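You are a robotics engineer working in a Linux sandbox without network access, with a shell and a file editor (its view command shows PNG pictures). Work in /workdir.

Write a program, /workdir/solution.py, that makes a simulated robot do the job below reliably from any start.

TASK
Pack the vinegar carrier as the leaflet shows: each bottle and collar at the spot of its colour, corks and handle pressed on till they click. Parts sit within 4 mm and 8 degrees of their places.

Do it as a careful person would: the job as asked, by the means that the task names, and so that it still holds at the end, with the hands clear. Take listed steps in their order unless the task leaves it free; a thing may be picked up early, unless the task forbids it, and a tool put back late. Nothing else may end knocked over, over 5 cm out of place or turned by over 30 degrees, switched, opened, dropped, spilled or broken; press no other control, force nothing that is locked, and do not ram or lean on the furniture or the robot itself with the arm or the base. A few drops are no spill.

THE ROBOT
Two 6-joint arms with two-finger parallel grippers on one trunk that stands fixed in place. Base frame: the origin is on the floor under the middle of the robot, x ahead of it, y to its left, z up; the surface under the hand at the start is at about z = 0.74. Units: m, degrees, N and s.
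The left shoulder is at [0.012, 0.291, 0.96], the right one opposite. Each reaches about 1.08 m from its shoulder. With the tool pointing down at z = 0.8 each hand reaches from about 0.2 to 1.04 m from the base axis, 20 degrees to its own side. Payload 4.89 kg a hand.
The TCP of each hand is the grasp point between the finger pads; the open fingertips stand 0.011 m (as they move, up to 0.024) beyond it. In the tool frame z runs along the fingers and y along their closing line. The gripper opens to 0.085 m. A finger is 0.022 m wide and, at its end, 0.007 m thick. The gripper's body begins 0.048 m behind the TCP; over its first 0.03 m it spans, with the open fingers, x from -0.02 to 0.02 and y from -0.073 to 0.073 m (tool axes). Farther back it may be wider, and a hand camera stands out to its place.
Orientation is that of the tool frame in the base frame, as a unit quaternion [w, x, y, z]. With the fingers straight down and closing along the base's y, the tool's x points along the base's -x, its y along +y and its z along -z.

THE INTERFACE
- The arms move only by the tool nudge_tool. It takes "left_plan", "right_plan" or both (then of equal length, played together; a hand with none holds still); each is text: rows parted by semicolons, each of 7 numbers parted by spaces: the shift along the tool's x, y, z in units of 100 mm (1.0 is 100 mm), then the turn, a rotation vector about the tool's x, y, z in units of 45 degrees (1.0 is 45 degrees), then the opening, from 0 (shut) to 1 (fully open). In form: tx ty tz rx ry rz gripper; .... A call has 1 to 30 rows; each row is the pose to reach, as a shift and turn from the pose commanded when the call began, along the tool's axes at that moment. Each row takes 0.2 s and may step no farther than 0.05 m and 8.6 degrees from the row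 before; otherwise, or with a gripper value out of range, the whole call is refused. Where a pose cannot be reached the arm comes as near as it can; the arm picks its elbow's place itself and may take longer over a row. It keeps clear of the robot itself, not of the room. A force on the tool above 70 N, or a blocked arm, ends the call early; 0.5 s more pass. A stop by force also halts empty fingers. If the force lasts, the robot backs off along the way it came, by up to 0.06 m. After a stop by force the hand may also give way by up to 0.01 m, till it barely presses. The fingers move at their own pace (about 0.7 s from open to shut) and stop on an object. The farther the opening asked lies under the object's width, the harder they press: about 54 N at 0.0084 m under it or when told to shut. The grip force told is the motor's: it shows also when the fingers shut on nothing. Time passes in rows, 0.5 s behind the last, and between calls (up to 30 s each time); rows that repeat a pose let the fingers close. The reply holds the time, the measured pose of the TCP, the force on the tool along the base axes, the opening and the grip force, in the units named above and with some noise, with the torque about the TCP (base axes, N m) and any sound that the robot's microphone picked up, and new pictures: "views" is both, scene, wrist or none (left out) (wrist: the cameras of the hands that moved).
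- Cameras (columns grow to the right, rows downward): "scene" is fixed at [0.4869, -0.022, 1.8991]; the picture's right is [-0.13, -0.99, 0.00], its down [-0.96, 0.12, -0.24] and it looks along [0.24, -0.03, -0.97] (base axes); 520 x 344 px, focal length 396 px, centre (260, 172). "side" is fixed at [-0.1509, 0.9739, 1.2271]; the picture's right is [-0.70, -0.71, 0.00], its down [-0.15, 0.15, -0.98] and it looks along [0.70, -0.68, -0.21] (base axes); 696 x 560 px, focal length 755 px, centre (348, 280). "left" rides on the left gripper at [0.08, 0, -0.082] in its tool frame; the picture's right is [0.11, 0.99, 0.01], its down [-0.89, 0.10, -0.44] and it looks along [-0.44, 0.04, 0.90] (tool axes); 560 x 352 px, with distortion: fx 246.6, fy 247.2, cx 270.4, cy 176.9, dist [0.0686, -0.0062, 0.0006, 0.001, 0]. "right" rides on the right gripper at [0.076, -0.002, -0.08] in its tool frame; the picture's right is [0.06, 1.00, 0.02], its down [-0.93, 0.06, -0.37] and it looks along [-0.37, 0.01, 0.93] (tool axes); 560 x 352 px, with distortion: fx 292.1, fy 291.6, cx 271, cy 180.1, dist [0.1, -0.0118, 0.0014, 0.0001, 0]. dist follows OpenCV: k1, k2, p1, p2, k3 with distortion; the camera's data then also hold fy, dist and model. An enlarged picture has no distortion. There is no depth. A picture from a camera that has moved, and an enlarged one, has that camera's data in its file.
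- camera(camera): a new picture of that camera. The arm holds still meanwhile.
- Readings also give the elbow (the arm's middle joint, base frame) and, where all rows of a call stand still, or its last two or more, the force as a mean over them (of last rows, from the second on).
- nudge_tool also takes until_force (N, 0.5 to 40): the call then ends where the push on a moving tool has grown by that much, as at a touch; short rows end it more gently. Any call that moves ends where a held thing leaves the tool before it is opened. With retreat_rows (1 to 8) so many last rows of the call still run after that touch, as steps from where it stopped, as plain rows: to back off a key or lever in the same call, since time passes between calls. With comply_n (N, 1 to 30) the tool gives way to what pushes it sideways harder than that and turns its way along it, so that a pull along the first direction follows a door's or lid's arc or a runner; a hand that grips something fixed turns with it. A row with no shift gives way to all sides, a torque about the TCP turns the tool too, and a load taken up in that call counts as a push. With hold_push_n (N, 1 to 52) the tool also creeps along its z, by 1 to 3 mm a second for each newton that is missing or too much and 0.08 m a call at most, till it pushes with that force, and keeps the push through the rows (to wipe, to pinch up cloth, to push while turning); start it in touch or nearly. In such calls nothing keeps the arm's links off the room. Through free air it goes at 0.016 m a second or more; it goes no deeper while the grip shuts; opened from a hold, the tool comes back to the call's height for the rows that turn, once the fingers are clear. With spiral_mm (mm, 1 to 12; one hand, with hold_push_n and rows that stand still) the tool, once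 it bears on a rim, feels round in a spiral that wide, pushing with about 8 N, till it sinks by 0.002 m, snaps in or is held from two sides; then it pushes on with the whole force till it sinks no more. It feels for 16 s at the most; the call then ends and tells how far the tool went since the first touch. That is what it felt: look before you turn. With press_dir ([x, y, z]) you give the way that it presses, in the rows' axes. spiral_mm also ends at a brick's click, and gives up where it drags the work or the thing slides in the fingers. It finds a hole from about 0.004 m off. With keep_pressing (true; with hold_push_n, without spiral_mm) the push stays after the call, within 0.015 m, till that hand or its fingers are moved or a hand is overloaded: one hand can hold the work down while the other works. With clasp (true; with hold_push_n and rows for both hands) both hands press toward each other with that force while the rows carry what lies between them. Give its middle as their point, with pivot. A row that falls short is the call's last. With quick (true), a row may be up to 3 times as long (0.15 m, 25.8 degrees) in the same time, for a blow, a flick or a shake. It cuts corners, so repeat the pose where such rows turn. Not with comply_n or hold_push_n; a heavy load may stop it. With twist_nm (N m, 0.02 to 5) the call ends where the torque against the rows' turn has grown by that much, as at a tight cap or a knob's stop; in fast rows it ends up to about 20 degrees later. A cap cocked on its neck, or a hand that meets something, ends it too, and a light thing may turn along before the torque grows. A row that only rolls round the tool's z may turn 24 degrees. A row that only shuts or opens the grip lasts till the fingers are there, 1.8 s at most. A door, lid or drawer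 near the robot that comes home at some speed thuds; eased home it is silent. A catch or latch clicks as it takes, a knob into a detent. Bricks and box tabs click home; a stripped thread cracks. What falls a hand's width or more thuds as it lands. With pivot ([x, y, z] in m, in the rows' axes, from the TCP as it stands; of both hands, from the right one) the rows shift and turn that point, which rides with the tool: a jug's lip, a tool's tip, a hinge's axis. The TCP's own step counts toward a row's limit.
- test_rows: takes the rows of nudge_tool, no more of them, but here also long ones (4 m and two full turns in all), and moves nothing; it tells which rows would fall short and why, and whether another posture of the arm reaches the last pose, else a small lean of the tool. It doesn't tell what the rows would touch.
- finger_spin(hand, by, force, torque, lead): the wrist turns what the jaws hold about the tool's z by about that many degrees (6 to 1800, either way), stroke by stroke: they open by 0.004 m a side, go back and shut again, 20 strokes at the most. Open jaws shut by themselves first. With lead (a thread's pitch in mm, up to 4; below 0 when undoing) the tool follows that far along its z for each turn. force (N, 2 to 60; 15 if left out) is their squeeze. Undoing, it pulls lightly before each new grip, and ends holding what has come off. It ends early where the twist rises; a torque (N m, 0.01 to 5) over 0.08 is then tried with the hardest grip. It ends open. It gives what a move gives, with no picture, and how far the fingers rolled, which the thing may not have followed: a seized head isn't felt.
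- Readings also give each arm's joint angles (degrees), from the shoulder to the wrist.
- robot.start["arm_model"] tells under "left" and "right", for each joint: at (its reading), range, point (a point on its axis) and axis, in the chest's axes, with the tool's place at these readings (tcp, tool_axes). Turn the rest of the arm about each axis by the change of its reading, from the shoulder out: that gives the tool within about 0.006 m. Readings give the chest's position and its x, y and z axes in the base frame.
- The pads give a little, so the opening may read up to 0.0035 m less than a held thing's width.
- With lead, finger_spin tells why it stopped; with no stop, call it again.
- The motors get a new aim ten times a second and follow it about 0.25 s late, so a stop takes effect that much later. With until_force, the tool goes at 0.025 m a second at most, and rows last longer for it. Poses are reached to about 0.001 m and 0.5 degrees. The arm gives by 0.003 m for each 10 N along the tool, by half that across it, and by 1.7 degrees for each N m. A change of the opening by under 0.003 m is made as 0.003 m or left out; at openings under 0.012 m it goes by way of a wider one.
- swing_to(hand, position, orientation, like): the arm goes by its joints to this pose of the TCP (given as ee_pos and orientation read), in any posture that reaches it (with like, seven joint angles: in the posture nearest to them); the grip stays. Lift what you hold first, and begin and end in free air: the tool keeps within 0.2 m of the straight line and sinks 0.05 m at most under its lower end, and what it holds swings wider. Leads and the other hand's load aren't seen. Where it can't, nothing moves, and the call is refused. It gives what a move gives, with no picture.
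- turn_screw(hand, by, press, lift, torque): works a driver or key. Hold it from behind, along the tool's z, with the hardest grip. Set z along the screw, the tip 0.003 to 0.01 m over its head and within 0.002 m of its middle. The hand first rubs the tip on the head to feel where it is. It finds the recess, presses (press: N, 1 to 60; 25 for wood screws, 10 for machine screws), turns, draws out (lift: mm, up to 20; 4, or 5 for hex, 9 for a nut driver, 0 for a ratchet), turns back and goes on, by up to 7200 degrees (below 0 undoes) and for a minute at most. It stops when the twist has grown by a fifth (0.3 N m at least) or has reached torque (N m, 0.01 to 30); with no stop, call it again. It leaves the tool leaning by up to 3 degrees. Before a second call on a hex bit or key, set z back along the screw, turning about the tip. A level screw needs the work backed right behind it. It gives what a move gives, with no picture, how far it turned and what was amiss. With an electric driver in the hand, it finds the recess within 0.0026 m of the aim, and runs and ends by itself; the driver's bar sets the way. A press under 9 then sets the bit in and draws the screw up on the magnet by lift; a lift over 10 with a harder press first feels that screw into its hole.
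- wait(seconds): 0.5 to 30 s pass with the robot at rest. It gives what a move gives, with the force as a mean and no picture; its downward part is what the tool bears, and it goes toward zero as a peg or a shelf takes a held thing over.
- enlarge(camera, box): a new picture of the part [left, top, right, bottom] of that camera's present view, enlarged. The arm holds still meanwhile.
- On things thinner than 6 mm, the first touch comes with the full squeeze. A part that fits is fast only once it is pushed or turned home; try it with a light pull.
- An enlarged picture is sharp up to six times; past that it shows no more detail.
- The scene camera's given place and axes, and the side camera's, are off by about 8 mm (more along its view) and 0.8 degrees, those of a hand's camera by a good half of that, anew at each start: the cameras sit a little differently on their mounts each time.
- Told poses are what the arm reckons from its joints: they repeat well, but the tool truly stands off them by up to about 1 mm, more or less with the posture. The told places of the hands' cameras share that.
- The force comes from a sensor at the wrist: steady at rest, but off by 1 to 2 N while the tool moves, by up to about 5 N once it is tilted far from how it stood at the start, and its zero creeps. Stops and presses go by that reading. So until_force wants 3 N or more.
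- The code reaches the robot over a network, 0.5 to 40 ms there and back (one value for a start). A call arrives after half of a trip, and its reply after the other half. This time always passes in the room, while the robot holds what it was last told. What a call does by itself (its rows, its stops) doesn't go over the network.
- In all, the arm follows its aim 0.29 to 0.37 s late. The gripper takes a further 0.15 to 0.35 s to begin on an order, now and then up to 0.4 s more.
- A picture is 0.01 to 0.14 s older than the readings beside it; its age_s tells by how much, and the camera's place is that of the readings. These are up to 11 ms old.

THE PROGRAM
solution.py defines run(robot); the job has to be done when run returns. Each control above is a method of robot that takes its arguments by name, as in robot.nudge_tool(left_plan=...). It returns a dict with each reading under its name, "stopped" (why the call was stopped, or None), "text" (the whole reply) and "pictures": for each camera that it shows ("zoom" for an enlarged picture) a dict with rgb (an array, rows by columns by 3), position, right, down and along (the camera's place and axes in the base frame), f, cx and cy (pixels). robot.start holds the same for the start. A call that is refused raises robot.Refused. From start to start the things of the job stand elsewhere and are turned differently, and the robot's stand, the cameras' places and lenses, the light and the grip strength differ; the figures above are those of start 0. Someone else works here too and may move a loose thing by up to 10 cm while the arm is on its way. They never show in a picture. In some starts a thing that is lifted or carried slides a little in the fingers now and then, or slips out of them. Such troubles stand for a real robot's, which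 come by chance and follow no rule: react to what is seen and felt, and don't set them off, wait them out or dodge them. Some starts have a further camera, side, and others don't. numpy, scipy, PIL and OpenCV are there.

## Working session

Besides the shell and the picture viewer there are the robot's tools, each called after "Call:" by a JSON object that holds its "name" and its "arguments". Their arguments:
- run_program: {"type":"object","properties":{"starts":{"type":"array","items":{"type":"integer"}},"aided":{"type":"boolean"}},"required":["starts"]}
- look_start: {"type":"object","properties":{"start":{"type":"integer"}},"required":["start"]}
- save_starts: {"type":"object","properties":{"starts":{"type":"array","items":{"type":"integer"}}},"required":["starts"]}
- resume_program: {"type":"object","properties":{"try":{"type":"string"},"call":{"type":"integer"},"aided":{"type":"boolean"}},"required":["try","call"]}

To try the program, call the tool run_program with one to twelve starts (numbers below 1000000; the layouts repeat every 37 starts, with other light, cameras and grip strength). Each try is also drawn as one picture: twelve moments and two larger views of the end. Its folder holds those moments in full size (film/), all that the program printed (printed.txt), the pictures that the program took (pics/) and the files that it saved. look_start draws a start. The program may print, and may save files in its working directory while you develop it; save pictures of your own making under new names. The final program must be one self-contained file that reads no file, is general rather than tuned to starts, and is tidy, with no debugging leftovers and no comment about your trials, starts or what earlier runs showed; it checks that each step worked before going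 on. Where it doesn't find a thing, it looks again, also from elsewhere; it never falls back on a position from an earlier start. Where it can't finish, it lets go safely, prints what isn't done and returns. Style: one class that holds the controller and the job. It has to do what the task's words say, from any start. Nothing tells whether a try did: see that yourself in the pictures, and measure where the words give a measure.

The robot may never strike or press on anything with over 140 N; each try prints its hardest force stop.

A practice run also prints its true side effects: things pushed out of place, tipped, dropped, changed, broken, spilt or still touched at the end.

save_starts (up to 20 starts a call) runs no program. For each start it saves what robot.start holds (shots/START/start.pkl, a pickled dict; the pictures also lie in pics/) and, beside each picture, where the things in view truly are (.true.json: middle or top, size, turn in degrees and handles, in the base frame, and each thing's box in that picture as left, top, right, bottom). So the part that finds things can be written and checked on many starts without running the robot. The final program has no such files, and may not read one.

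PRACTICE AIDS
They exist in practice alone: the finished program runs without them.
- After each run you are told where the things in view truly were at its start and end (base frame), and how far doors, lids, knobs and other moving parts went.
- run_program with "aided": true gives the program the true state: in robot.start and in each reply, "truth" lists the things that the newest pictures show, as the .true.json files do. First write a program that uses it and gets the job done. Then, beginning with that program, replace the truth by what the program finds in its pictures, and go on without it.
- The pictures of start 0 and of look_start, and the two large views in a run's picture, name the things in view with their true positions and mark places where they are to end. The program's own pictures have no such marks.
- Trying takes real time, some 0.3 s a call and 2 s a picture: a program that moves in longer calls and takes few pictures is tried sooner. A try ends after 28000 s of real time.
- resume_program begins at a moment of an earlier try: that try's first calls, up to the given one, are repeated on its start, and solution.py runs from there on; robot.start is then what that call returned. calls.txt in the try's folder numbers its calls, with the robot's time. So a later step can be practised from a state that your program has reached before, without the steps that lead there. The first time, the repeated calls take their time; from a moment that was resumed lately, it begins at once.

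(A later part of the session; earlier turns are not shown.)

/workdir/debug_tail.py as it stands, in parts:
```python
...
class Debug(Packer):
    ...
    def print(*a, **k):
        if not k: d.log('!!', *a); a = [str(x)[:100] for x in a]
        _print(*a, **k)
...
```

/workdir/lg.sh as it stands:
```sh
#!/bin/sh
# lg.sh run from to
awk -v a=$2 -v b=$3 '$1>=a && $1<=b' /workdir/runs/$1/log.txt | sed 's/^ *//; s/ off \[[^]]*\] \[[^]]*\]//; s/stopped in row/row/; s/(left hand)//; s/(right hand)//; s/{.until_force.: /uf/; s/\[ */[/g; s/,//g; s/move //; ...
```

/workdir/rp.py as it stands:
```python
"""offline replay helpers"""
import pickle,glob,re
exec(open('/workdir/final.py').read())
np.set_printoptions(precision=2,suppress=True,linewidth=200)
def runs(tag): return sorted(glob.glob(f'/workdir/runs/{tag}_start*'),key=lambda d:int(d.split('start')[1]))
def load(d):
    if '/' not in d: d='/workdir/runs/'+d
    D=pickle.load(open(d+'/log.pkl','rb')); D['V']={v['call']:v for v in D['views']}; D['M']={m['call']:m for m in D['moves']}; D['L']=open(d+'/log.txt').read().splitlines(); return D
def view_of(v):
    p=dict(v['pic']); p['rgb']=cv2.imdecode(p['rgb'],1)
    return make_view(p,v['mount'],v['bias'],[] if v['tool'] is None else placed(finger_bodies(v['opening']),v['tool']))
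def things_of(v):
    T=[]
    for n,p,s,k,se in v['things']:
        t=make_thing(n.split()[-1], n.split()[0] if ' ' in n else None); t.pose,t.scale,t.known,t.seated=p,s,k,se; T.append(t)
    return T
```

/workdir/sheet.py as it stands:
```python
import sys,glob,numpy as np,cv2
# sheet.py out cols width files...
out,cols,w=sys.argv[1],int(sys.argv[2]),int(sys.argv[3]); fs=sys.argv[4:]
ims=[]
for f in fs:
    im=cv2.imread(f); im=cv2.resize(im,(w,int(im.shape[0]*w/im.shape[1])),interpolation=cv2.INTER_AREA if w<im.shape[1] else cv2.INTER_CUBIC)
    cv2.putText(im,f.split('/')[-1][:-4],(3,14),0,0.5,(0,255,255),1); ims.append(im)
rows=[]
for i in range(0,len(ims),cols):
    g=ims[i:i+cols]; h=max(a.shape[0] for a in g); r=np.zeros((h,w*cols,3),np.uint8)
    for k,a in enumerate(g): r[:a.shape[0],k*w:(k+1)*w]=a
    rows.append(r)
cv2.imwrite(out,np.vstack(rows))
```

```bash
cd /workdir && cat > t9.py <<'E'
from rp import *
for tag in ('011','018'):
    E=[]
    for d in runs(tag):
        E+=[(m['told']-m['goal'])[:2,3]*1000 for m in load(d)['moves'] if m['o'].get('until_force')==4 and m['rows'] in (9,10,11) and m['held']]
    print(tag,len(E),np.sqrt(np.mean(np.square(E),0)),np.abs(E).max(0))
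E
python3 t9.py; ./lg.sh 018_start19 1 20 | cut -c1-110; ls runs/018_start19/pics | head -5; python3 sheet.py v/a.png 2 560 runs/018_start17/m149_rack.jpg runs/018_start17/m010_rack.jpg runs/018_start19/m238_rack.jpg runs/018_start19/m084_red_collar.jpg runs/018_start19/m005_carrier.jpg $(ls runs/018_start19/pics/*scene*.png | sed -n 2p)
```

```text
011 223 [0.31 0.31] [1.25 0.98]
018 129 [0.31 0.34] [0.84 1.21]
1 l 12 [319.4 499. 1120. ] F [0.5 0.2 0.8] op 85.1/85.0 g 0 
2 r 6 [319.9 -419.6 1119.9] F [0.1 0.2 0.1] op 85.1/85.0 g 0 
4 M scene leaflet True sup 1.00/1.00 sh 1.00 [1027. -306.9 740. ] d [15.9 8.6] 
5 M scene carrier True sup 0.85/0.79 sh 1.00 [864.8 76.4 740. ] d [-4. -2.3] err [0.8 -5.6 1.7] tilt 0 yaw -0.
6 M scene red bottle True sup 0.87/0.81 sh 1.00 [942.8 220.1 740. ] d [-2.5 -1.4] err [2.8 -3.9 1.7] tilt 0
7 M scene green bottle True sup 0.83/0.74 sh 1.00 [658.7 53.1 740. ] d [-3.5 -2.1] err [-1.3 -5.9 1.7] tilt 0
8 M scene yellow bottle True sup 0.92/0.91 sh 1.00 [939. 385.6 740. ] d [-1.2 -0.3] err [5. -0.4 1.7] tilt 0
9 M scene handle True sup 1.00/1.00 sh 1.00 [943.9 -167.7 740. ] d [-7.2 2. ] err [-5.1 -3.7 2.5] tilt 0 yaw -
10 M scene rack True sup 0.98/0.97 sh 1.00 [778.2 -249.8 740. ] d [-6.8 -0.6] 
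11 M scene green collar True sup 1.00/1.00 sh 1.00 [858.7 -363. 740. ] d [0.8 0.2] err [-0.3 -6. 2.5] tilt 0
12 M scene yellow collar True sup 0.94/0.90 sh 1.00 [851.6 -252.7 740. ] d [4.8 -2.6] err [0.6 -6.7 2.5] tilt 
13 M scene cork True sup 0.56/0.41 sh 1.00 [747.1 -98.2 740. ] d [7.9 0.1] err [29.1 40.8 2.1] tilt 0
14 M scene cork True sup 0.72/0.52 sh 1.00 [717.2 -143.7 740. ] d [-0.8 -0.5] err [-0.8 -4.7 2.1] tilt 0
15 M scene cork True sup 0.66/0.57 sh 1.00 [698.8 0.1 740. ] d [-0.3 1.1] err [0.8 -2.9 2.1] tilt 0
16 l 12 [499.5 99.7 1039.3] F [0.0 -0.1 -0.4] op 0.0/0.0 g 31 
17 l 6 [500. 101. 804.2] F [0.3 0.3 -0.2] op 0.0/0.0 g 31 
18 l 29 [499.5 100.5 762.2] F [1.0 0.4 1.9] op 0.0/0.0 g 31 uf4} row 19 : touch 
19 l 7 [499.1 100.4 1040.3] F [0.7 -0.6 0.5] op 0.0/0.0 g 32 
20 l 10 [864.6 76. 1038. ] F [0.5 -0.6 -0.3] op 85.1/85.0 g 0 
000_left.json
000_left.png
000_right.json
000_right.png
000_scene.json
```

```bash
cd /workdir && cat build.sh && wc -l src/* && cat src/e_job.py | sed -n 1,420p
```

```text
#!/bin/sh
cd /workdir
cat src/*.py > final.py
if [ "$1" = final ]; then cp final.py solution.py; else cat final.py debug_tail.py > solution.py; fi
python3 -c "import solution"
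  295 src/a_shapes.py
  221 src/b_vision.py
  158 src/c_find.py
  144 src/d_arms.py
  879 src/e_job.py
 1697 total


# ---------------------------------------------------------------- the job

GRIP_ROOM = 0.016   # how much wider than a thing the fingers open
# How each kind goes in: the height over its place at which it meets a rim, the step
# of the search there, the force that ends the way down, and how far short of home that may be.
FITS = {"bottle": (WALL - FLOOR, 2.2 * MM, 5, 5 * MM), "collar": (BOTTLE_HEIGHT - COLLAR_SEAT, 1.1 * MM, 4, 15 * MM),
        "cork": (CORK_STEM, 1.3 * MM, 10, 6 * MM), "handle": (PEG_TOP - POST_TOP, 1.6 * MM, 10, 6 * MM)}


class Packer:
    """Drives the robot and does the job. A step that fails raises RuntimeError and is tried again."""

    def __init__(self, robot):
        self.robot, self.now = robot, robot.start
        self.troubles = (RuntimeError, robot.Refused)
        self.table = 0.74
        self.scene = self.make_camera("scene")
        self.hands = [self.make_hand("left", 1), self.make_hand("right", -1)]
        self.carrier, self.handle = make_thing("carrier"), make_thing("handle")
        self.bottles, self.collars = ([make_thing(kind, colour) for colour in COLOURS]
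                                      for kind in ("bottle", "collar"))
        self.corks = [make_thing("cork") for _ in COLOURS]
        for bottle, collar, cork in zip(self.bottles, self.collars, self.corks):
            bottle.base, collar.base, cork.base = self.carrier, bottle, bottle
        self.handle.base = self.carrier
        self.parts = [*self.bottles, *self.collars, *self.corks, self.handle]
        self.things = [make_thing("leaflet"), self.carrier, *self.bottles, self.handle, make_thing("rack"),
                       *self.collars, *self.corks]
        self.front = self.order = None
        self.on_table = [hand.aim[:3, 3] for hand in self.hands]
        self.clicks = 0

    def make_camera(self, name):
        return SimpleNamespace(name=name, lens=make_view(self.robot.start["pictures"][name]),
                               mount=np.eye(4), bias=np.zeros(3), calibrated=False)

    def make_hand(self, name, side):
        """`aim` is the commanded pose. Of a held thing, `grip` is its pose in the tool's frame and
        `seeming` how that last looked; `door` is the way out for a bottle between the posts."""
        hand = self.make_camera(name)
        hand.side, hand.foot = side, np.array([0.06, 0.42 * side, 0.96])
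        hand.aim, hand.opening = told_pose(self.now, name), FULL_OPENING
        hand.rig = inverse(hand.aim) @ hand.lens.pose
        hand.rest = tool_pose((0.32, 0.04 + 0.46 * side, 1.12), 0)
        hand.held = hand.width = hand.grip = hand.seeming = hand.door = None
        return hand

    # ------------------------------------------------------------ moving

    def tool(self, hand):
        return shifted(told_pose(self.now, hand.name), hand.bias)

    def reading(self, hand, name):
        return self.now[f"{hand.name}_{name}"]

    def play(self, hand, poses, **options):
        """One call of rows; tells whether it was stopped. The commanded pose is reckoned
        along and drawn toward the readings."""
        steps = [inverse(hand.aim) @ pose for pose in poses]
        rows = [[*(step[:3, 3] * 10), *(turn_of(step) / 45), hand.opening / FULL_OPENING] for step in steps]
        plan = "; ".join(" ".join(f"{value:.5f}" for value in row) for row in rows)
        self.now = self.robot.nudge_tool(**{f"{hand.name}_plan": plan}, **options)
        self.clicks += sum(str(self.now.get("heard")).count(sound) for sound in ("snap", "click"))
        aim, told, push = poses[-1], self.tool(hand), self.reading(hand, "wrist_force")[2]
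        if push > 10:
            told = shifted(told, (0, 0, -GIVE * push))
        if self.now["stopped"] or "hold_push_n" in options:
            aim = at_height(aim, told[2, 3])
        shift, turn = told[:3, 3] - aim[:3, 3], turn_of(told @ inverse(aim))
        gain = 1 if length(shift) > 0.005 or length(turn) > 2 else 0.25
        hand.aim = shifted(turned_in_place(aim, gain * turn), gain * shift)
        return bool(self.now["stopped"])

    def move(self, hand, *goals, pace=0.04, **options):
        """Moves straight through the goals; tells whether it was stopped on the way."""
        poses = []
        for goal in goals:
            poses += rows_to(hand, poses[-1] if poses else hand.aim, goal, pace)
        while poses:
            far_round = any(length(turn_of(inverse(hand.aim) @ pose)) > 170 for pose in poses[20:30])
            count = 20 if far_round else 30
            if self.play(hand, poses[:count], **options):
                return True
            poses = poses[count:]
        return False

    def go(self, hand, *goals, **options):
        """Moves through what should be free air."""
        if self.move(hand, *goals, **options) or length(self.reading(hand, "wrist_force")) > 25:
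            raise RuntimeError(self.now["stopped"] or "the hand has met something")

    def settle(self, hand, tool):
        """Goes to a pose, then makes up for what the arm has missed it by."""
        self.go(hand, tool, pace=0.015)
        for _ in range(3):
            if apart(self.tool(hand), tool) > 0.3 * MM:
                hand.aim = self.tool(hand)
                self.go(hand, tool)

    def descend(self, hand, tool, thing):
        """Goes down toward a thing's level; close to tall things, slowly and ready to stop."""
        if clearance(hand, tool, 0.05, self.obstacles(thing, above=0.04)) > 0.025:
            self.go(hand, tool)
        else:
            self.go(hand, tool, pace=0.01, until_force=8)

    def lower(self, hand, z, force, pace=0.004):
        """Goes down to a height or to a touch; tells how far over that height it ends."""
        self.move(hand, at_height(hand.aim, z), pace=pace, until_force=force)
        return self.tool(hand)[2, 3] - z

    def rise(self, hand, height=TRAVEL):
        if hand.aim[2, 3] < self.table + height - 0.01:
            self.go(hand, at_height(hand.aim, self.table + height))

    def park(self, hand):
        if apart(hand.aim, hand.rest) > 0.02:
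            self.rise(hand)
            self.go(hand, hand.rest)

    def hover(self, hand, tool, height=TRAVEL):
        """Brings the hand over a pose, clear of everything, with the other one out of the way."""
        for other in self.hands:
            if other is not hand:
                self.park(other)
        self.rise(hand, height)
        self.go(hand, at_height(tool, self.table + height))

    def set_fingers(self, hand, opening):
        hand.opening = float(np.clip(opening, 0, FULL_OPENING))
        self.play(hand, [hand.aim] * 3)

    # ------------------------------------------------------------ what stands where

    def bodies(self, thing=None):
        """The bodies of all things whose places are known, but for this one."""
        return bodies_of(other for other in self.things
                         if other is not thing and (self.carrier if other.seated else other).known)

    def obstacles(self, thing=None, above=-1.0):
        """Points on all things but this one, where they were last seen."""
        points = np.vstack([apply(other.pose, other.model.points * other.scale) for other in self.things
                            if other is not thing and other.pose is not None] + [[(9, 9, 9)]])
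        return points[points[:, 2] > self.table + above]

    def room(self, points, thing=None, above=-1.0):
        """Level distance from each point to the nearest thing but this one."""
        return cKDTree(self.obstacles(thing, above)[:, :2]).query(points[..., :2])[0]

    def over_table(self, points):
        """The table is known to lie between the things on it and the places where it was felt."""
        known = np.array(self.on_table + [thing.pose[:3, 3] for thing in self.things if thing.known])
        sides = ConvexHull(known[:, :2]).equations
        return (points[..., :2] @ sides[:, :2].T + sides[:, 2]).max(-1) < 0.04

    def put(self, thing, pose):
        """Notes a thing's pose; what sits on it goes along."""
        for part in self.parts:
            if part.seated and part.base is thing:
                self.put(part, pose @ inverse(thing.pose) @ part.pose)
        thing.pose, thing.known = pose, True

    def place_of(self, part):
        """The pose in which a part is to end, with the carrier's axes."""
        if part.kind == "bottle":
            seat = ((self.order.index(part.colour) - 1) * CELL_PITCH, 0, FLOOR)
        else:
            seat = (0, 0, {"collar": COLLAR_SEAT, "cork": BOTTLE_HEIGHT - CORK_STEM, "handle": POST_TOP}[part.kind])
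        return pose_of(apply(part.base.pose, np.array(seat) * part.scale), (0, 0, heading_of(self.carrier.pose)))

    # ------------------------------------------------------------ looking

    def look(self, camera, points=None):
        """A view from the camera, enlarged around the points if there are any."""
        pose, blinds = shifted(camera.lens.pose, camera.bias), []
        if camera is not self.scene:
            pose = self.tool(camera) @ camera.rig @ camera.mount
            blinds = placed(finger_bodies(self.reading(camera, "opening")), self.tool(camera))
            if camera.held:
                camera.held.pose = self.tool(camera) @ camera.grip
        if points is None:
            picture = self.robot.camera(camera=camera.name)["pictures"][camera.name]
        else:
            size = camera.lens.size
            pixels = project(camera.lens, points, pose).clip(0, size)
            half = size / 2 * np.clip(((np.ptp(pixels, axis=0) + 16) / size).max(), 0.2, 0.98)
            middle = ((pixels.min(0) + pixels.max(0)) / 2).clip(half, size - half)
            box = [int(round(value)) for value in (*(middle - half), *(middle + half))]
            picture = self.robot.enlarge(camera=camera.name, box=box)["pictures"]["zoom"]
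        return make_view(picture, camera.mount, camera.bias, blinds)

    def look_at(self, camera, thing, pose, doubt):
        """An enlarged view of the thing; of a packed bottle, only its neck."""
        corners = thing.model.corners
        if thing.kind == "bottle" and thing.done:
            corners = corners[corners[:, 2] > 0.1]
        corners = apply(pose, corners * thing.scale)
        return self.look(camera, np.vstack([corners + offset for offset in disc(doubt, doubt)]))

    def measure(self, camera, thing, doubt, guess=None):
        """Finds the thing within `doubt` of where it is thought to be; tells whether it is there."""
        guess = thing.pose if guess is None else guess
        unsized = thing.pose is None and thing.kind in ("leaflet", "rack", "carrier")
        result = identify(self.look_at(camera, thing, guess, doubt), models_of(thing),
                          np.arange(0.92, 1.09, 0.02) if unsized else [thing.scale],
                          guess, doubt, self.bodies(thing), rough=not camera.calibrated)
        if not camera.calibrated:
            there = result.support > (0.42 if camera is self.scene else 0.5)
        else:
            there = (result.support > (0.38 if apart(result.pose, guess) < 0.002 else 0.55)
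                     and (result.weakest > 0.3 or thing is not self.handle))
        if not there or result.share < 0.2:
            return False
        pose = result.pose
        if thing is self.carrier and camera.calibrated and thing.known and apart(pose, guess) < 0.0035:
            pose = shifted(pose, 0.6 * (guess - pose)[:3, 3])
        thing.model = result.model
        self.put(thing, pose)
        for other in [thing] + self.parts * (thing is self.carrier):
            other.scale = result.scale
        return True

    def spot(self, camera, view=None):
        """Looks all over one picture for the things whose places aren't known."""
        view = view or self.look(camera)
        for thing in self.things:
            if thing.known or thing.seated:
                continue
            for guess in sightings(view, thing, self.table, self.bodies())[:3]:
                if guess.merit > 0.3 and self.confirm(camera, thing, guess):
                    break
        green, yellow = self.bottles[1:]
        if all(bottle.known and not bottle.tried for bottle in (green, yellow)) and green.warmth > yellow.warmth:
            green.pose, green.warmth, yellow.pose, yellow.warmth = yellow.pose, yellow.warmth, green.pose, green.warmth
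            green.labelled = yellow.labelled = False

    def confirm(self, camera, thing, guess):
        pose = guess.pose
        if thing is self.carrier and self.order and abs(wrapped(heading_of(pose) - heading_of(thing.pose))) > 90:
            pose = turned_in_place(pose, (0, 0, 180))
        thing.model, thing.warmth, thing.labelled = guess.model, guess.warmth, False
        return self.measure(camera, thing, 0.015, pose)

    def review(self, hand):
        """Checks in one picture that the things under the hand stand where they are thought to."""
        view = self.look(hand)
        for thing in self.things:
            if not thing.known or thing.seated or thing is hand.held or apart(thing.pose, hand.aim) > 0.25:
                continue
            bodies = self.bodies(thing)
            if visible_edges(view, thing.model, thing.pose, thing.scale, bodies).share < 0.6:
                continue
            _, pose = search(view, thing.model, swung(thing.model, thing.pose, 2), thing.scale,
                             disc(0.016, 0.002), 0.002, bodies)[0]
            result = fit([view], thing.model, pose, thing.scale, (5, 5, 0, 0, 0, 0, 0), bodies)
            if result.weakest < 0.45 or apart(result.pose, thing.pose) > 0.003:
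                thing.known = self.measure(hand, thing, 0.025)
        if not all(thing.known for thing in [self.carrier, *self.parts]):
            self.spot(hand, view)

    def find(self, thing):
        """Looks for a missing thing: from the scene camera, then from the hands all over the table.
        Tells whether its place is known."""
        if thing.known:
            return True
        for hand in self.hands:
            self.park(hand)
        self.spot(self.scene)
        near = next((other.pose[:3, 3] for other in (thing, self.carrier) if other.pose is not None), (0.7, 0, 0))
        places = sorted(grid((0.55, 0.8), (-0.35, -0.1, 0.15, 0.4)), key=lambda place: length((place - near)[:2]))
        for place, turn in [(near, 0), (near, 120), (near, -120)] + [(place, 0) for place in places]:
            if not thing.known:
                hand = self.nearest_hand(place)
                self.hover(hand, lookout(hand, place, bearing(place - hand.foot) + turn), TRAVEL + 0.05)
                self.spot(hand)
        return thing.known

    def need(self, *things):
        for thing in things:
            if not self.find(thing):
                thing.fell = True
                raise RuntimeError(f"the {thing.name} is not to be seen")

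    def nearest_hand(self, place):
        return min(self.hands, key=lambda hand: length((place - hand.foot)[:2]))

    def stations(self, hand, thing):
        """Poses from which the hand's camera shows the thing from several sides, the best first."""
        def sight(tool):
            view, tool = copy(hand.lens), within_reach(hand, at_height(tool, self.table + TRAVEL))
            view.pose, view.blinds = tool @ hand.rig, placed(finger_bodies(hand.opening), tool)
            return min(0.8, visible_edges(view, thing.model, thing.pose, thing.scale, self.bodies(thing)).share)

        place = thing.pose[:3, 3]
        headings = bearing(place - hand.foot) + np.array([0, 72, 144, -72, -144])
        return sorted((lookout(hand, place - 0.06 * toward(heading), heading) for heading in headings),
                      key=sight, reverse=True)

    def examine(self, thing, label=False):
        """Measures a loose thing from over it and checks what stands around it.
        With `label`, goes round a bottle until its label shows."""
        self.need(thing)
        hand = self.nearest_hand(thing.pose[:3, 3])
        hand.opening = width_of(thing) + GRIP_ROOM
        for tool in self.stations(hand, thing):
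            self.hover(hand, tool)
            thing.known = self.measure(hand, thing, 0.025)
            self.review(hand)
            if thing.known and (not label or thing.model.tipped or thing.labelled or self.read_label(hand, thing)):
                break
        if not thing.known:
            raise RuntimeError(f"the {thing.name} is not where it was")
        thing.fell = False

    def read_label(self, hand, bottle):
        way = label_bearing(self.look_at(hand, bottle, bottle.pose, 0.003), bottle, self.bodies(bottle))
        if way is not None:
            bottle.pose, bottle.labelled = pose_of(bottle.pose[:3, 3], (0, 0, way)), True
        return bottle.labelled

    # ------------------------------------------------------------ getting ready

    def feel_table(self, hand):
        """Touches the table at a free place; tells its height."""
        places = grid(np.arange(0.48, 0.8, 0.02), np.arange(-0.3, 0.3, 0.02))
        room = self.room(places).clip(max=0.05) + self.room(places, above=0.04).clip(max=0.13)
        cost = length(places - (0.5, 0.1 * hand.side, 0)) - 10 * room
        for _ in range(3):
            place = places[cost.argmin()]
            hand.opening = 0.0
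            self.hover(hand, tool_pose(place, 0))
            self.descend(hand, tool_pose(place + (0, 0, self.table + tip_reach(0) + 0.04), 0), None)
            touched = self.lower(hand, self.table + tip_reach(0) - 0.03, 4, pace=0.0025) > 0.004
            height = self.tool(hand)[2, 3] - tip_reach(0)
            self.rise(hand)
            if touched and height < self.table + 0.02:
                self.on_table.append(place)
                return height
            cost[places[:, 0] < place[0] + 0.05] = np.inf
        raise RuntimeError("the table was not felt")

    def calibrate(self, hand):
        """Measures the table's height, the camera's mount, the kit's size and the carrier's pose."""
        first = not any(other.calibrated for other in self.hands)
        rise = np.array([0, 0, self.feel_table(hand) - self.table])
        if first:
            self.shift_scene(rise)
        else:
            hand.bias, hand.aim = hand.bias - rise, shifted(hand.aim, -rise)
        hand.opening = FULL_OPENING
        carrier, views = self.carrier, []
        self.hover(hand, lookout(hand, carrier.pose[:3, 3], bearing(carrier.pose[:3, 3] - hand.foot)))
        seen = carrier.pose
        if not self.measure(hand, carrier, 0.04):
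            carrier.known = False
            raise RuntimeError("the carrier is not where it was seen")
        yaw, stations = heading_of(carrier.pose), []
        for turn, ahead, aside, height in ((90, -0.08, 0, 0), (-90, -0.08, 0, 0), (0, 0.02, 0.06, 0.06),
                                           (180, 0.02, 0.06, 0.02)):
            place = carrier.pose[:3, 3] + ahead * toward(yaw + turn) + aside * toward(yaw + turn + 90)
            stations.append((lookout(hand, place, yaw + turn), TRAVEL + height))
        for tool, height in sorted(stations, key=lambda station: arm_for(hand, station[0]).twist):
            self.hover(hand, tool, height)
            views.append(self.look_at(hand, carrier, carrier.pose, 0.015))
        result = fit(views, carrier.model, carrier.pose, carrier.scale, (10, 10, 0, 0, 0, 3, 3 if first else 0.05),
                     self.bodies(carrier), (12, 10, 8, 6, 4, 3, 2, 1.5, 1.2, 1, 0.8), loose_mount=True)
        if result.support < 0.6:
            raise RuntimeError("the views of the carrier do not agree")
        if first:
            self.shift_scene(result.pose[:3, 3] - seen[:3, 3])
        hand.mount, hand.calibrated, carrier.pose = hand.mount @ result.mount, True, result.pose
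        for thing in [carrier, *self.parts]:
            thing.scale = result.scale
        self.read_spots(views)

    def shift_scene(self, shift):
        """Corrects the scene camera, and all that it has seen, by what a hand has measured."""
        self.table += shift[2]
        self.scene.bias = self.scene.bias + shift
        for thing in self.things:
            if thing.pose is not None:
                thing.pose = shifted(thing.pose, shift)

    def read_spots(self, views):
        for view in views:
            votes = spot_votes(view, self.carrier, self.bodies(self.carrier))
            ranked = sorted(votes, key=votes.get, reverse=True)
            if ranked and votes[ranked[0]] > max(0.5, votes[ranked[1]] + 0.15):
                self.front, self.order = ranked[0]

    def seek_spots(self):
        """Looks at the carrier's walls from further places until the spots are read."""
        middle, yaw = self.carrier.pose[:3, 3], heading_of(self.carrier.pose)
        for turn in (90, -90, 55, -55, 125, -125):
            if self.order:
                return
            place = middle - 0.14 * toward(yaw + turn)
            hand = self.nearest_hand(place)
            self.hover(hand, lookout(hand, place, yaw + turn))
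            if self.measure(hand, self.carrier, 0.01):
                self.read_spots([self.look_at(hand, self.carrier, self.carrier.pose, 0.005)])
        if not self.order:
            raise RuntimeError("the coloured spots could not be read")

    def prepare(self):
        """Finds all things, measures the cameras, and gets the carrier within reach of both hands."""
        carrier = self.carrier
        self.need(carrier)
        first = self.nearest_hand(carrier.pose[:3, 3])
        if not first.calibrated:
            self.calibrate(first)
        self.need(*self.parts)
        self.on_table += [part.pose[:3, 3] for part in self.parts]
        near = self.shared(apply(carrier.pose, grid((-CELL_PITCH, CELL_PITCH), (0,)))).all()
        if not near and carrier.moves < 3 and next(self.free_places(carrier, carrier.model), None) is not None:
            self.examine(carrier)
            self.bring_near(carrier)
            self.examine(carrier)
```

```bash
cd /workdir && sed -n 420,880p src/e_job.py
```

```text
            self.examine(carrier)
        for hand in self.hands:
            if not hand.calibrated:
                self.calibrate(hand)
        self.seek_spots()

    # ------------------------------------------------------------ planning

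    def grasps(self, hand, thing, lean):
        """Poses of the TCP that grip the thing where it is. On a thing that has tipped over,
        the hand leans so that it can stand it up."""
        yaw, width = heading_of(thing.pose), width_of(thing)
        if thing.kind == "carrier":
            options = [(end * POST_AT, yaw + turn) for end in (-1, 1) for turn in (-90, 90)]
        elif thing.kind == "handle":
            along = POST_AT - hand.rig[0, 3] + 0.008    # one hole is then under the camera
            options = [(-along, yaw), (along, yaw + 180)]
        else:
            step = 15 if thing.model.round else 180 if thing.kind == "collar" else 360
            options = [(0, yaw + turn) for turn in range(0, 360, step)]
        for along, heading in options:
            pinch = apply(own_pose(thing), np.array([along, 0, thing.model.pad]) * thing.scale)
            ways = [heading + 180] + [heading] * (lean > 0 and not thing.model.tipped)
            if thing.kind == "handle" and 0 < lean < 20:
                ways.append(bearing(pinch - hand.foot))
            for way in ways:
                tool = leaned(tool_pose(pinch, heading), way, lean) @ pose_of((0, 0, PAD - tip_reach(width)))
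                yield shifted(tool, (0, 0, max(0, self.table + 3 * MM - lowest_tip(tool, width))))

    def delivery(self, hand, part, grip):
        """The pose of the TCP that puts the part in its place, with the fingers across the carrier
        and a label toward the spots; or None."""
        place, tools = self.place_of(part), []
        for turn in (0, 180):
            spin = turn - (heading_of(inverse(grip)) if part.model.round else 0)
            if part.labelled and abs(wrapped(spin - 90 * self.front)) > 7:
                continue
            tool = place @ pose_of(turn=(0, 0, spin)) @ inverse(grip)
            if reaches(hand, tool) and (lean_of(tool) < 4 or
                                        clearance(hand, tool, 0.045, self.obstacles(part, 0.197 * part.scale)) > 0.004):
                tools.append(tool)
        return min(tools, key=lambda tool: abs(arm_for(hand, tool).twist), default=None)

    def effort(self, hand, tool, width, obstacles):
        """How awkward it is to have the open hand in this pose; infinite if it can't be there."""
        gap = clearance(hand, tool, width + GRIP_ROOM, obstacles) if reaches(hand, tool) else 0
        if gap < 0.004:
            return np.inf
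        return abs(arm_for(hand, tool).twist) / 150 + apart(tool, hand.aim) + 0.02 / min(gap, 0.025)

    def choose_grasp(self, thing, deliver):
        """The hand and pose that grip the thing with most room and least lean; or None.
        Grips that were tried before come last."""
        obstacles, best = self.obstacles(thing), (np.inf, None)
        for rank, lean in enumerate((48, 40, 53, 25, 10) if thing.model.tipped else (0, 8, 16, 24, 32, 40)):
            for hand in self.hands:
                for tool in self.grasps(hand, thing, lean) if hand.calibrated and best[0] > 1.5 * rank else ():
                    cost = 1.5 * rank + self.effort(hand, tool, width_of(thing), obstacles)
                    cost += sum(length(turn_of(inverse(tool) @ tried)) < 20 for tried in thing.tried)
                    if cost < best[0] and not (deliver and self.delivery(hand, thing, grip_for(tool, thing)) is None):
                        best = (cost, (hand, tool))
        return best[1]

    def shared(self, points):
        """Whether both hands reach the points with ease."""
        return np.all([length((points - hand.foot)[..., :2]) < EASY_REACH for hand in self.hands], axis=0)

    def free_places(self, thing, model):
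        """Poses on the table where the thing has room and both hands reach it, the nearest first."""
        halves = [model.radius] * 2 if model.tipped else model.half[:2]
        rim = grid(*(np.linspace(-half, half, int(half / 0.012) + 2) * thing.scale for half in halves))
        work = grid((-CELL_PITCH, CELL_PITCH) if thing is self.carrier else (0,), (0,))
        offsets, options = disc(0.6, 0.015), []
        for turn in (0,) if thing.upright.round else (0, -12, 12, -24, 24, -50, 50, 90):
            pose = pose_of((*thing.pose[:2, 3], self.table), (0, 0, heading_of(thing.pose) + turn))
            shifts = offsets[self.shared(apply(pose, work) + offsets[:, None] + (0.015, 0, 0)).all(1)]
            shifts = shifts[self.over_table(apply(pose, rim) + shifts[:, None]).all(1)]
            points = apply(pose, rim) + shifts[:, None]
            gaps = np.minimum(self.room(points, thing), self.room(points, thing, above=0.04) - 0.012).min(1)
            costs = length(shifts) + (turn / 90) ** 2 + 100 * (0.07 - gaps).clip(min=0) ** 2
            options += [(cost, pose, shift) for cost, gap, shift in zip(costs, gaps, shifts) if gap > 0.012]
        for _, pose, shift in sorted(options, key=lambda option: option[0]):
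            place = shifted(pose, shift)
            swept = np.vstack([apply(step, rim) for step in between(thing.pose, place, 0.015)])
            if thing is not self.carrier or self.room(swept, thing, above=0.04).min() > 0.01:
                yield place

    def choose_rest(self, hand):
        """How and where to set the held thing down, upright if the grip allows it:
        its model, its pose, and the pose of its own axes."""
        thing = hand.held
        obstacles = self.obstacles(thing)
        for model in [thing.upright, *TIPPED.get(thing.kind, [])]:
            frame = frame_of(model, thing.scale)

            def cost(pose):
                top_outward = model.tipped * pose[:3, 0] @ unit(pose[:3, 3] - hand.foot)
                return self.effort(hand, pose @ frame @ inverse(hand.grip), hand.width, obstacles) + 2 * top_outward

            if lean_of(frame @ inverse(hand.grip)) < 52:
                for place in islice(self.free_places(thing, model), 0, 300, 5):
                    pose = min((turned_in_place(place, (0, 0, turn))
                                for turn in range(0, 360, 30 if thing.upright.round else 360)), key=cost)
                    if cost(pose) < np.inf:
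                        return model, pose, pose @ frame
        raise RuntimeError(f"there is no free place for the {thing.name}")

    def bottle_way(self, hand, end):
        """A corner by way of which the held bottle gets to a place around all tall things,
        the way's cost, and the least gap on it."""
        bottle = hand.held
        start, end = (hand.aim @ hand.grip)[:3, 3] * (1, 1, 0), end * (1, 1, 0)
        corners = (start + end) / 2 + disc(0.32, 0.02)
        ways = np.concatenate([np.linspace(start, corners, 25), np.linspace(corners, end, 25)])
        steps = length(np.diff(ways, axis=0))
        gaps = self.room(ways[1:], bottle, above=0.04) - BOTTLE_RADIUS * bottle.scale
        out = length((ways[1:] - hand.foot)[..., :2])
        limit = max(EASY_REACH, out[0].max())
        strain = 300 * ((out - limit).clip(min=0) + (0.35 - out).clip(min=0))
        costs = (steps * (1 + 30 * np.exp(-gaps / 0.007) + strain)).sum(0)
        best = costs.argmin()
        return corners[best], costs[best], gaps[:, best].min()

    # ------------------------------------------------------------ taking and carrying

    def take(self, thing, hand, tool):
        """Brings the open fingers around the thing, with a last look from just over it, and grips it."""
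        seen = thing.pose
        clear = seen[2, 3] + 2 * thing.model.half[2] * thing.scale - lowest_tip(tool, width_of(thing))
        thing.tried.append(tool)
        hand.opening = width_of(thing) + GRIP_ROOM
        self.hover(hand, tool)
        self.descend(hand, shifted(tool, (0, 0, clear + 0.025)), thing)
        if not self.measure(hand, thing, 0.008) or apart(seen, thing.pose) > 0.006:
            raise RuntimeError(f"the {thing.name} has moved")
        tool = thing.pose @ inverse(seen) @ tool
        self.settle(hand, shifted(tool, (0, 0, clear + 0.006)))
        if self.lower(hand, tool[2, 3], 6) > 0.002:
            raise RuntimeError(f"the fingers do not get around the {thing.name}")
        self.grip(hand, thing)

    def grip(self, hand, thing):
        """Shuts the fingers on the thing and measures how it sits in them.
        A collar cracks easily, so the fingers close a little further each time until they feel it."""
        hand.width = width_of(thing)
        if thing.kind == "collar":
            for squeeze in np.arange(0, 3.7, 0.3) * MM:
                self.set_fingers(hand, hand.width + 0.0045)
                self.set_fingers(hand, hand.width - squeeze)
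                if self.reading(hand, "grip_force") > 0.7:
                    break
        else:
            self.set_fingers(hand, 0)
        if not self.holds(hand) or self.reading(hand, "opening") > hand.width + 0.005:
            self.set_fingers(hand, hand.width + GRIP_ROOM)
            raise RuntimeError(f"the fingers missed the {thing.name}")
        tool = self.tool(hand)
        hand.held, hand.grip, thing.model = thing, grip_for(tool, thing), thing.upright
        view = self.look_at(hand, thing, tool @ hand.grip, 0.012)
        result = fit([view], thing.model, tool @ hand.grip, thing.scale, (1, 1, 0, 0, 0, 0, 1), self.bodies(thing))
        if result.support > 0.45:
            hand.grip = inverse(tool) @ result.pose
        hand.seeming = self.fit_held(hand, view, hand.grip)

    def holds(self, hand):
        return self.reading(hand, "opening") > hand.width - 0.006 and self.reading(hand, "grip_force") > 0.35

    def fit_held(self, hand, view, grip):
        thing, tool = hand.held, self.tool(hand)
        result = fit([view], thing.model, tool @ grip, thing.scale, (2, 0.3, 0.3, 0.3, 3, 0, 0),
                     self.bodies(thing), axes=tool[:3, :3])
        result.grip = inverse(tool) @ result.pose
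        return result

    def check_grip(self, hand):
        """Looks whether the held thing has slid in the fingers, and notes how it sits now.
        Tells whether that could be seen."""
        thing, before = hand.held, hand.seeming
        if not self.holds(hand):
            raise RuntimeError(f"the {thing.name} has left the fingers")
        view = self.look_at(hand, thing, self.tool(hand) @ hand.grip, 0.012)
        result = self.fit_held(hand, view, before.grip)
        if result.support < before.support - 0.15 or result.weakest < before.weakest - 0.25:
            guesses = [shifted(turned_about(before.grip, PINCH, (0, pitch * 0.3 / thing.model.radius, 0)), (x, 0, z))
                       for pitch in (-1, 0, 1) for x in (-0.005, 0, 0.005) for z in (-0.005, 0, 0.006, 0.013)]
            other = best_of([self.fit_held(hand, view, guess) for guess in guesses])
            result = other if other.support > result.support + 0.08 else result
        if result.support < 0.35:
            return False
        if length(apply(result.grip - before.grip, thing.model.corners)).max() > 0.001 + thing.model.radius / 70:
            hand.grip, hand.seeming = result.grip @ inverse(before.grip) @ hand.grip, result
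        return True

    def carry(self, hand, tool):
        """Carries the held thing to over a pose of the TCP, keeping it low where the way is free."""
        thing, start = hand.held, hand.aim
        points = apply(hand.grip, thing.model.points * thing.scale)
        hang = max(pose[2, 3] - apply(pose, points)[:, 2].min() for pose in (start, tool))
        way, free = [start, tool], tilt_of(tool @ inverse(start)) < 30
        height = max(start[2, 3], self.table + hang + 0.05)
        if not free:
            way = [start]
        elif thing.kind == "bottle":
            corner, _, gap = self.bottle_way(hand, (tool @ hand.grip)[:3, 3])
            free = gap > 0.002
            way = [start, shifted(start, corner - (start @ hand.grip)[:3, 3]), tool] if free else [start]
        elif thing is not self.carrier:
            way, tall = [start], self.obstacles(thing, above=0.04)
            for pose in rows_to(hand, at_height(start, height), at_height(tool, height), 0.025):
                free = min(clearance(hand, pose, 0.05, tall), self.room(apply(pose, points), thing, 0.04).min()) > 0.05
                if not free:
                    break
                way.append(pose)
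        self.go(hand, *[at_height(pose, height) for pose in way], pace=0.025)
        if not free:
            self.hover(hand, tool, max(TRAVEL, PEG_TOP * thing.scale + hang + 0.02))

    def release(self, hand):
        hand.held.pose = self.tool(hand) @ hand.grip
        hand.held = hand.door = None
        self.set_fingers(hand, hand.width + GRIP_ROOM)

    def set_down(self, hand):
        """Sets the held thing down on a free place that both hands reach."""
        thing = hand.held
        thing.pose = self.tool(hand) @ hand.grip
        model, place, own = self.choose_rest(hand)
        self.carry(hand, own @ inverse(hand.grip))
        if thing is not self.carrier:
            self.check_grip(hand)
        tool = own @ inverse(hand.grip)
        self.descend(hand, shifted(tool, (0, 0, 0.04)), thing)
        if self.lower(hand, tool[2, 3] - 0.005, 8 if thing is self.carrier else 4) > 0.019:
            self.go(hand, shifted(tool, (0, 0, 0.05)))
            raise RuntimeError(f"something lies under the {thing.name}")
        self.release(hand)
        thing.model, thing.pose, thing.fell = model, place, lean_of(tool) > 30 or model.tipped
        self.rise(hand)

    def bring_near(self, thing):
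        thing.moves += 1
        choice = self.choose_grasp(thing, deliver=False)
        if choice is None:
            raise RuntimeError(f"no grip reaches the {thing.name}")
        self.take(thing, *choice)
        self.set_down(choice[0])

    def fetch(self, part):
        """Takes the part in a grip that gets it to its place; tells the hand. Where there is
        no such grip, the part is first stood on a better place."""
        for _ in range(4):
            label = part.kind == "bottle" and part.moves < 3
            self.examine(part, label)
            self.need(self.carrier)
            part.labelled &= label
            choice = not part.model.tipped and part.labelled == label and self.choose_grasp(part, deliver=True)
            if choice:
                self.take(part, *choice)
                return choice[0]
            self.bring_near(part)
        raise RuntimeError(f"no grip gets the {part.name} to its place")

    # ------------------------------------------------------------ packing

    def line_up(self, hand, offset):
        """The pose of the TCP that holds the part off its place by an offset in the carrier's axes."""
        tool = self.delivery(hand, hand.held, hand.grip)
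        if tool is None:
            raise RuntimeError(f"this grip does not get the {hand.held.name} to its place")
        return shifted(tool, self.carrier.pose[:3, :3] @ offset)

    def take_aim(self, hand):
        """Measures anew the held part and what it goes onto."""
        part = hand.held
        if not self.check_grip(hand):
            raise RuntimeError(f"the {part.name} sits askew in the fingers")
        if not self.measure(hand, part.base, 0.008) and not self.measure(hand, self.carrier, 0.02):
            self.carrier.known = False
            self.spot(hand)
            self.spot(self.scene)
            raise RuntimeError("the carrier is not where it was")

    def bring_bottle(self, hand, bottle):
        """Brings the bottle over its cell by way of a long wall, between the posts."""
        inward = -0.004 * (self.order.index(bottle.colour) - 1)
        over = (WALL - FLOOR) * bottle.scale + 0.014
        door = min((np.array([inward, side * 0.075 * bottle.scale, over]) for side in (-1, 1)),
                   key=lambda offset: self.bottle_way(hand, apply(self.place_of(bottle), offset))[1])
        self.carry(hand, self.line_up(hand, door))
        door[2] = max(over, hand.aim[2, 3] - self.line_up(hand, (0, 0, 0))[2, 3])
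        self.go(hand, self.line_up(hand, door))
        self.take_aim(hand)
        hand.door = self.line_up(hand, door + (0, 0, 0.03))
        self.go(hand, *[self.line_up(hand, offset) for offset in (door, door * (1, 0, 1), (inward, 0, over))],
                pace=0.015)

    def bring_to_neck(self, hand, part):
        """Brings a collar or a cork over its bottle's mouth."""
        self.carry(hand, self.line_up(hand, (0, 0, 0)))
        self.take_aim(hand)
        self.go(hand, self.line_up(hand, (0, 0, FITS[part.kind][0] * part.scale + 0.035)))
        self.take_aim(hand)

    def bring_handle(self, hand, handle):
        """Brings the handle over the pegs, after a look at them from beside it."""
        over = self.line_up(hand, (0, 0, 0))
        stations = [over @ pose_of((0.03, side * 0.1 * handle.scale, 0)) for side in (-1, 1)]
        self.carry(hand, min(stations, key=lambda tool: length((tool[:3, 3] - hand.foot)[:2])))
        self.rise(hand)
        self.take_aim(hand)
        self.go(hand, at_height(self.line_up(hand, (0, 0, 0)), hand.aim[2, 3]), pace=0.02)

    def insert(self, hand, part):
        """Feels for the spot at which the held part goes past the rim under it, and lowers it home."""
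        rim, step, force, slack = FITS[part.kind]
        rim *= part.scale
        for offset in disc(2 * step, step):
            over = self.line_up(hand, offset + (0, 0, rim + 0.004))
            if hand.aim[2, 3] < over[2, 3]:
                self.go(hand, at_height(hand.aim, over[2, 3] + 0.003))
            self.settle(hand, over)
            passed = self.lower(hand, over[2, 3] - 0.011, 4, pace=0.0012) < 0.002
            if not passed or part.kind == "collar":
                self.check_grip(hand)
            held = inverse(self.place_of(part)) @ self.tool(hand) @ hand.grip
            if passed and held[2, 3] < rim - 0.003 and tilt_of(held) < 10:
                home = self.tool(hand)[2, 3] - held[2, 3]
                if self.lower(hand, home - 0.003, force, pace=0.003) < slack + 0.003:
                    return
                break
        raise RuntimeError(f"the {part.name} does not go to its place")

    def in_place(self, part):
        """Looks, from several sides if need be, whether the part is at its place."""
        last, fell, place = part.pose, part.fell, self.place_of(part)
        hand = min(self.hands, key=lambda hand: apart(hand.aim, place))
        part.pose, part.model, part.fell, part.labelled = place, part.upright, False, False
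        for tool in [hand.aim] * (apart(hand.aim, place) < 0.05) + self.stations(hand, part)[:3]:
            self.hover(hand, tool)
            if self.measure(hand, part, 0.005, place) and apart(part.pose, place) < 0.006:
                return True
        part.pose, part.fell, part.known = last, fell, False
        return False

    def centre(self, hand, bottle):
        """Lifts a bottle that stands off the middle of its cell, and sets it right."""
        self.measure(hand, self.carrier, 0.005)
        if apart(bottle.pose, self.place_of(bottle)) > 0.0028:
            tool = self.delivery(hand, bottle, hand.grip)
            self.take(bottle, hand, shifted(tool, (bottle.pose - self.place_of(bottle))[:3, 3]))
            self.go(hand, shifted(hand.aim, (0, 0, 0.004)))
            self.settle(hand, self.line_up(hand, (0, 0, 0.004)))
            self.lower(hand, hand.aim[2, 3] - 0.008, 5, pace=0.002)
            self.release(hand)
            bottle.pose = self.place_of(bottle)

    def seat(self, part):
        """Gets the part into its place."""
        self.need(self.carrier)
        dropped_there = part.fell and not part.known and apart(part.pose, self.place_of(part)) < 0.02
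        self.clicks *= dropped_there
        if not (dropped_there and self.in_place(part)):
            hand = self.fetch(part)
            {"bottle": self.bring_bottle, "handle": self.bring_handle}.get(part.kind, self.bring_to_neck)(hand, part)
            self.insert(hand, part)
            self.release(hand)
            part.fell = True
            if not self.in_place(part):
                if self.find(part):
                    raise RuntimeError(f"the {part.name} has not stayed in its place")
                part.pose, part.model = self.place_of(part), part.upright
            elif part.kind == "bottle":
                self.centre(hand, part)
        part.seated, part.known, part.fell = True, True, False
        within = inverse(self.carrier.pose) @ part.pose
        self.carrier.model.cargo = self.carrier.model.cargo + placed(part.model.solids,
                                                                     pose_of(within[:3, 3] / part.scale))

    def press(self, part):
        """Presses a cork or the handle with the shut fingertips until it clicks."""
        grip = inverse(tool_pose((0, 0, 2 * part.model.half[2] * part.scale + tip_reach(0)), 0))
        hands = [hand for hand in self.hands if self.delivery(hand, part, grip) is not None]
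        if not hands:
            raise RuntimeError(f"the {part.name} is out of reach")
        hand = min(hands, key=lambda hand: apart(hand.aim, part.pose))
        hand.opening = 0.0
        self.hover(hand, self.delivery(hand, part, grip))
        for along in (0,) if part.kind == "cork" else (0, -0.075, 0.075):
            over = self.delivery(hand, part, grip) @ pose_of((along * part.scale, 0, -0.012))
            self.go(hand, over)
            if not 0.003 < self.lower(hand, over[2, 3] - 0.02, 5) < 0.016:
                self.carrier.known = False
                raise RuntimeError(f"the {part.name} was not felt in its place")
            self.play(hand, [hand.aim] * 8, hold_push_n=52)
            if not self.clicks:
                self.move(hand, shifted(hand.aim, (0, 0, -10 * GIVE)), pace=0.001)
            self.go(hand, over)
            if self.clicks:
                return
        raise RuntimeError(f"the {part.name} did not click")

    def pack(self, part):
        if not part.seated:
            self.seat(part)
        else:
            self.examine(self.carrier)
        if part.kind in ("cork", "handle") and not self.clicks:
            self.press(part)
        part.done = True

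    def recover(self):
        """After a failed step: notes a load that is lost, and sets down one that is still held."""
        for hand in self.hands:
            if hand.held:
                self.set_fingers(hand, hand.opening)
                if self.holds(hand):
                    if hand.door is not None:
                        self.go(hand, at_height(hand.aim, hand.door[2, 3]), hand.door, pace=0.015)
                        hand.door = None
                    self.set_down(hand)
                else:
                    hand.held.known, hand.held.fell = False, True
                    self.release(hand)

    def persist(self, step, *arguments):
        for _ in range(8):
            try:
                self.recover()
                return step(*arguments)
            except self.troubles as trouble:
                print(f"Trying again: {trouble}")
        raise RuntimeError("a step keeps failing")

    def let_go(self):
        """Sets down what is held, at worst on what lies under it, and draws the hands back."""
        with suppress(*self.troubles):
            self.recover()
        for hand in self.hands:
            with suppress(*self.troubles):
                if hand.held:
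                    self.lower(hand, self.table, 5)
                    self.release(hand)
                self.park(hand)

    def run(self):
        try:
            self.persist(self.prepare)
            bottles = sorted(self.bottles, key=lambda bottle: apart(bottle.pose, self.carrier.pose))
            for part in [*bottles, *self.collars, *self.corks, self.handle]:
                self.persist(self.pack, part)
        except RuntimeError as trouble:
            print(f"Stopping: {trouble}")
        finally:
            self.let_go()
            left = [part.name for part in self.parts if not part.done]
            print(f"Not done: {', '.join(left)}." if left else "The carrier is packed.")


def run(robot):
    Packer(robot).run()
```

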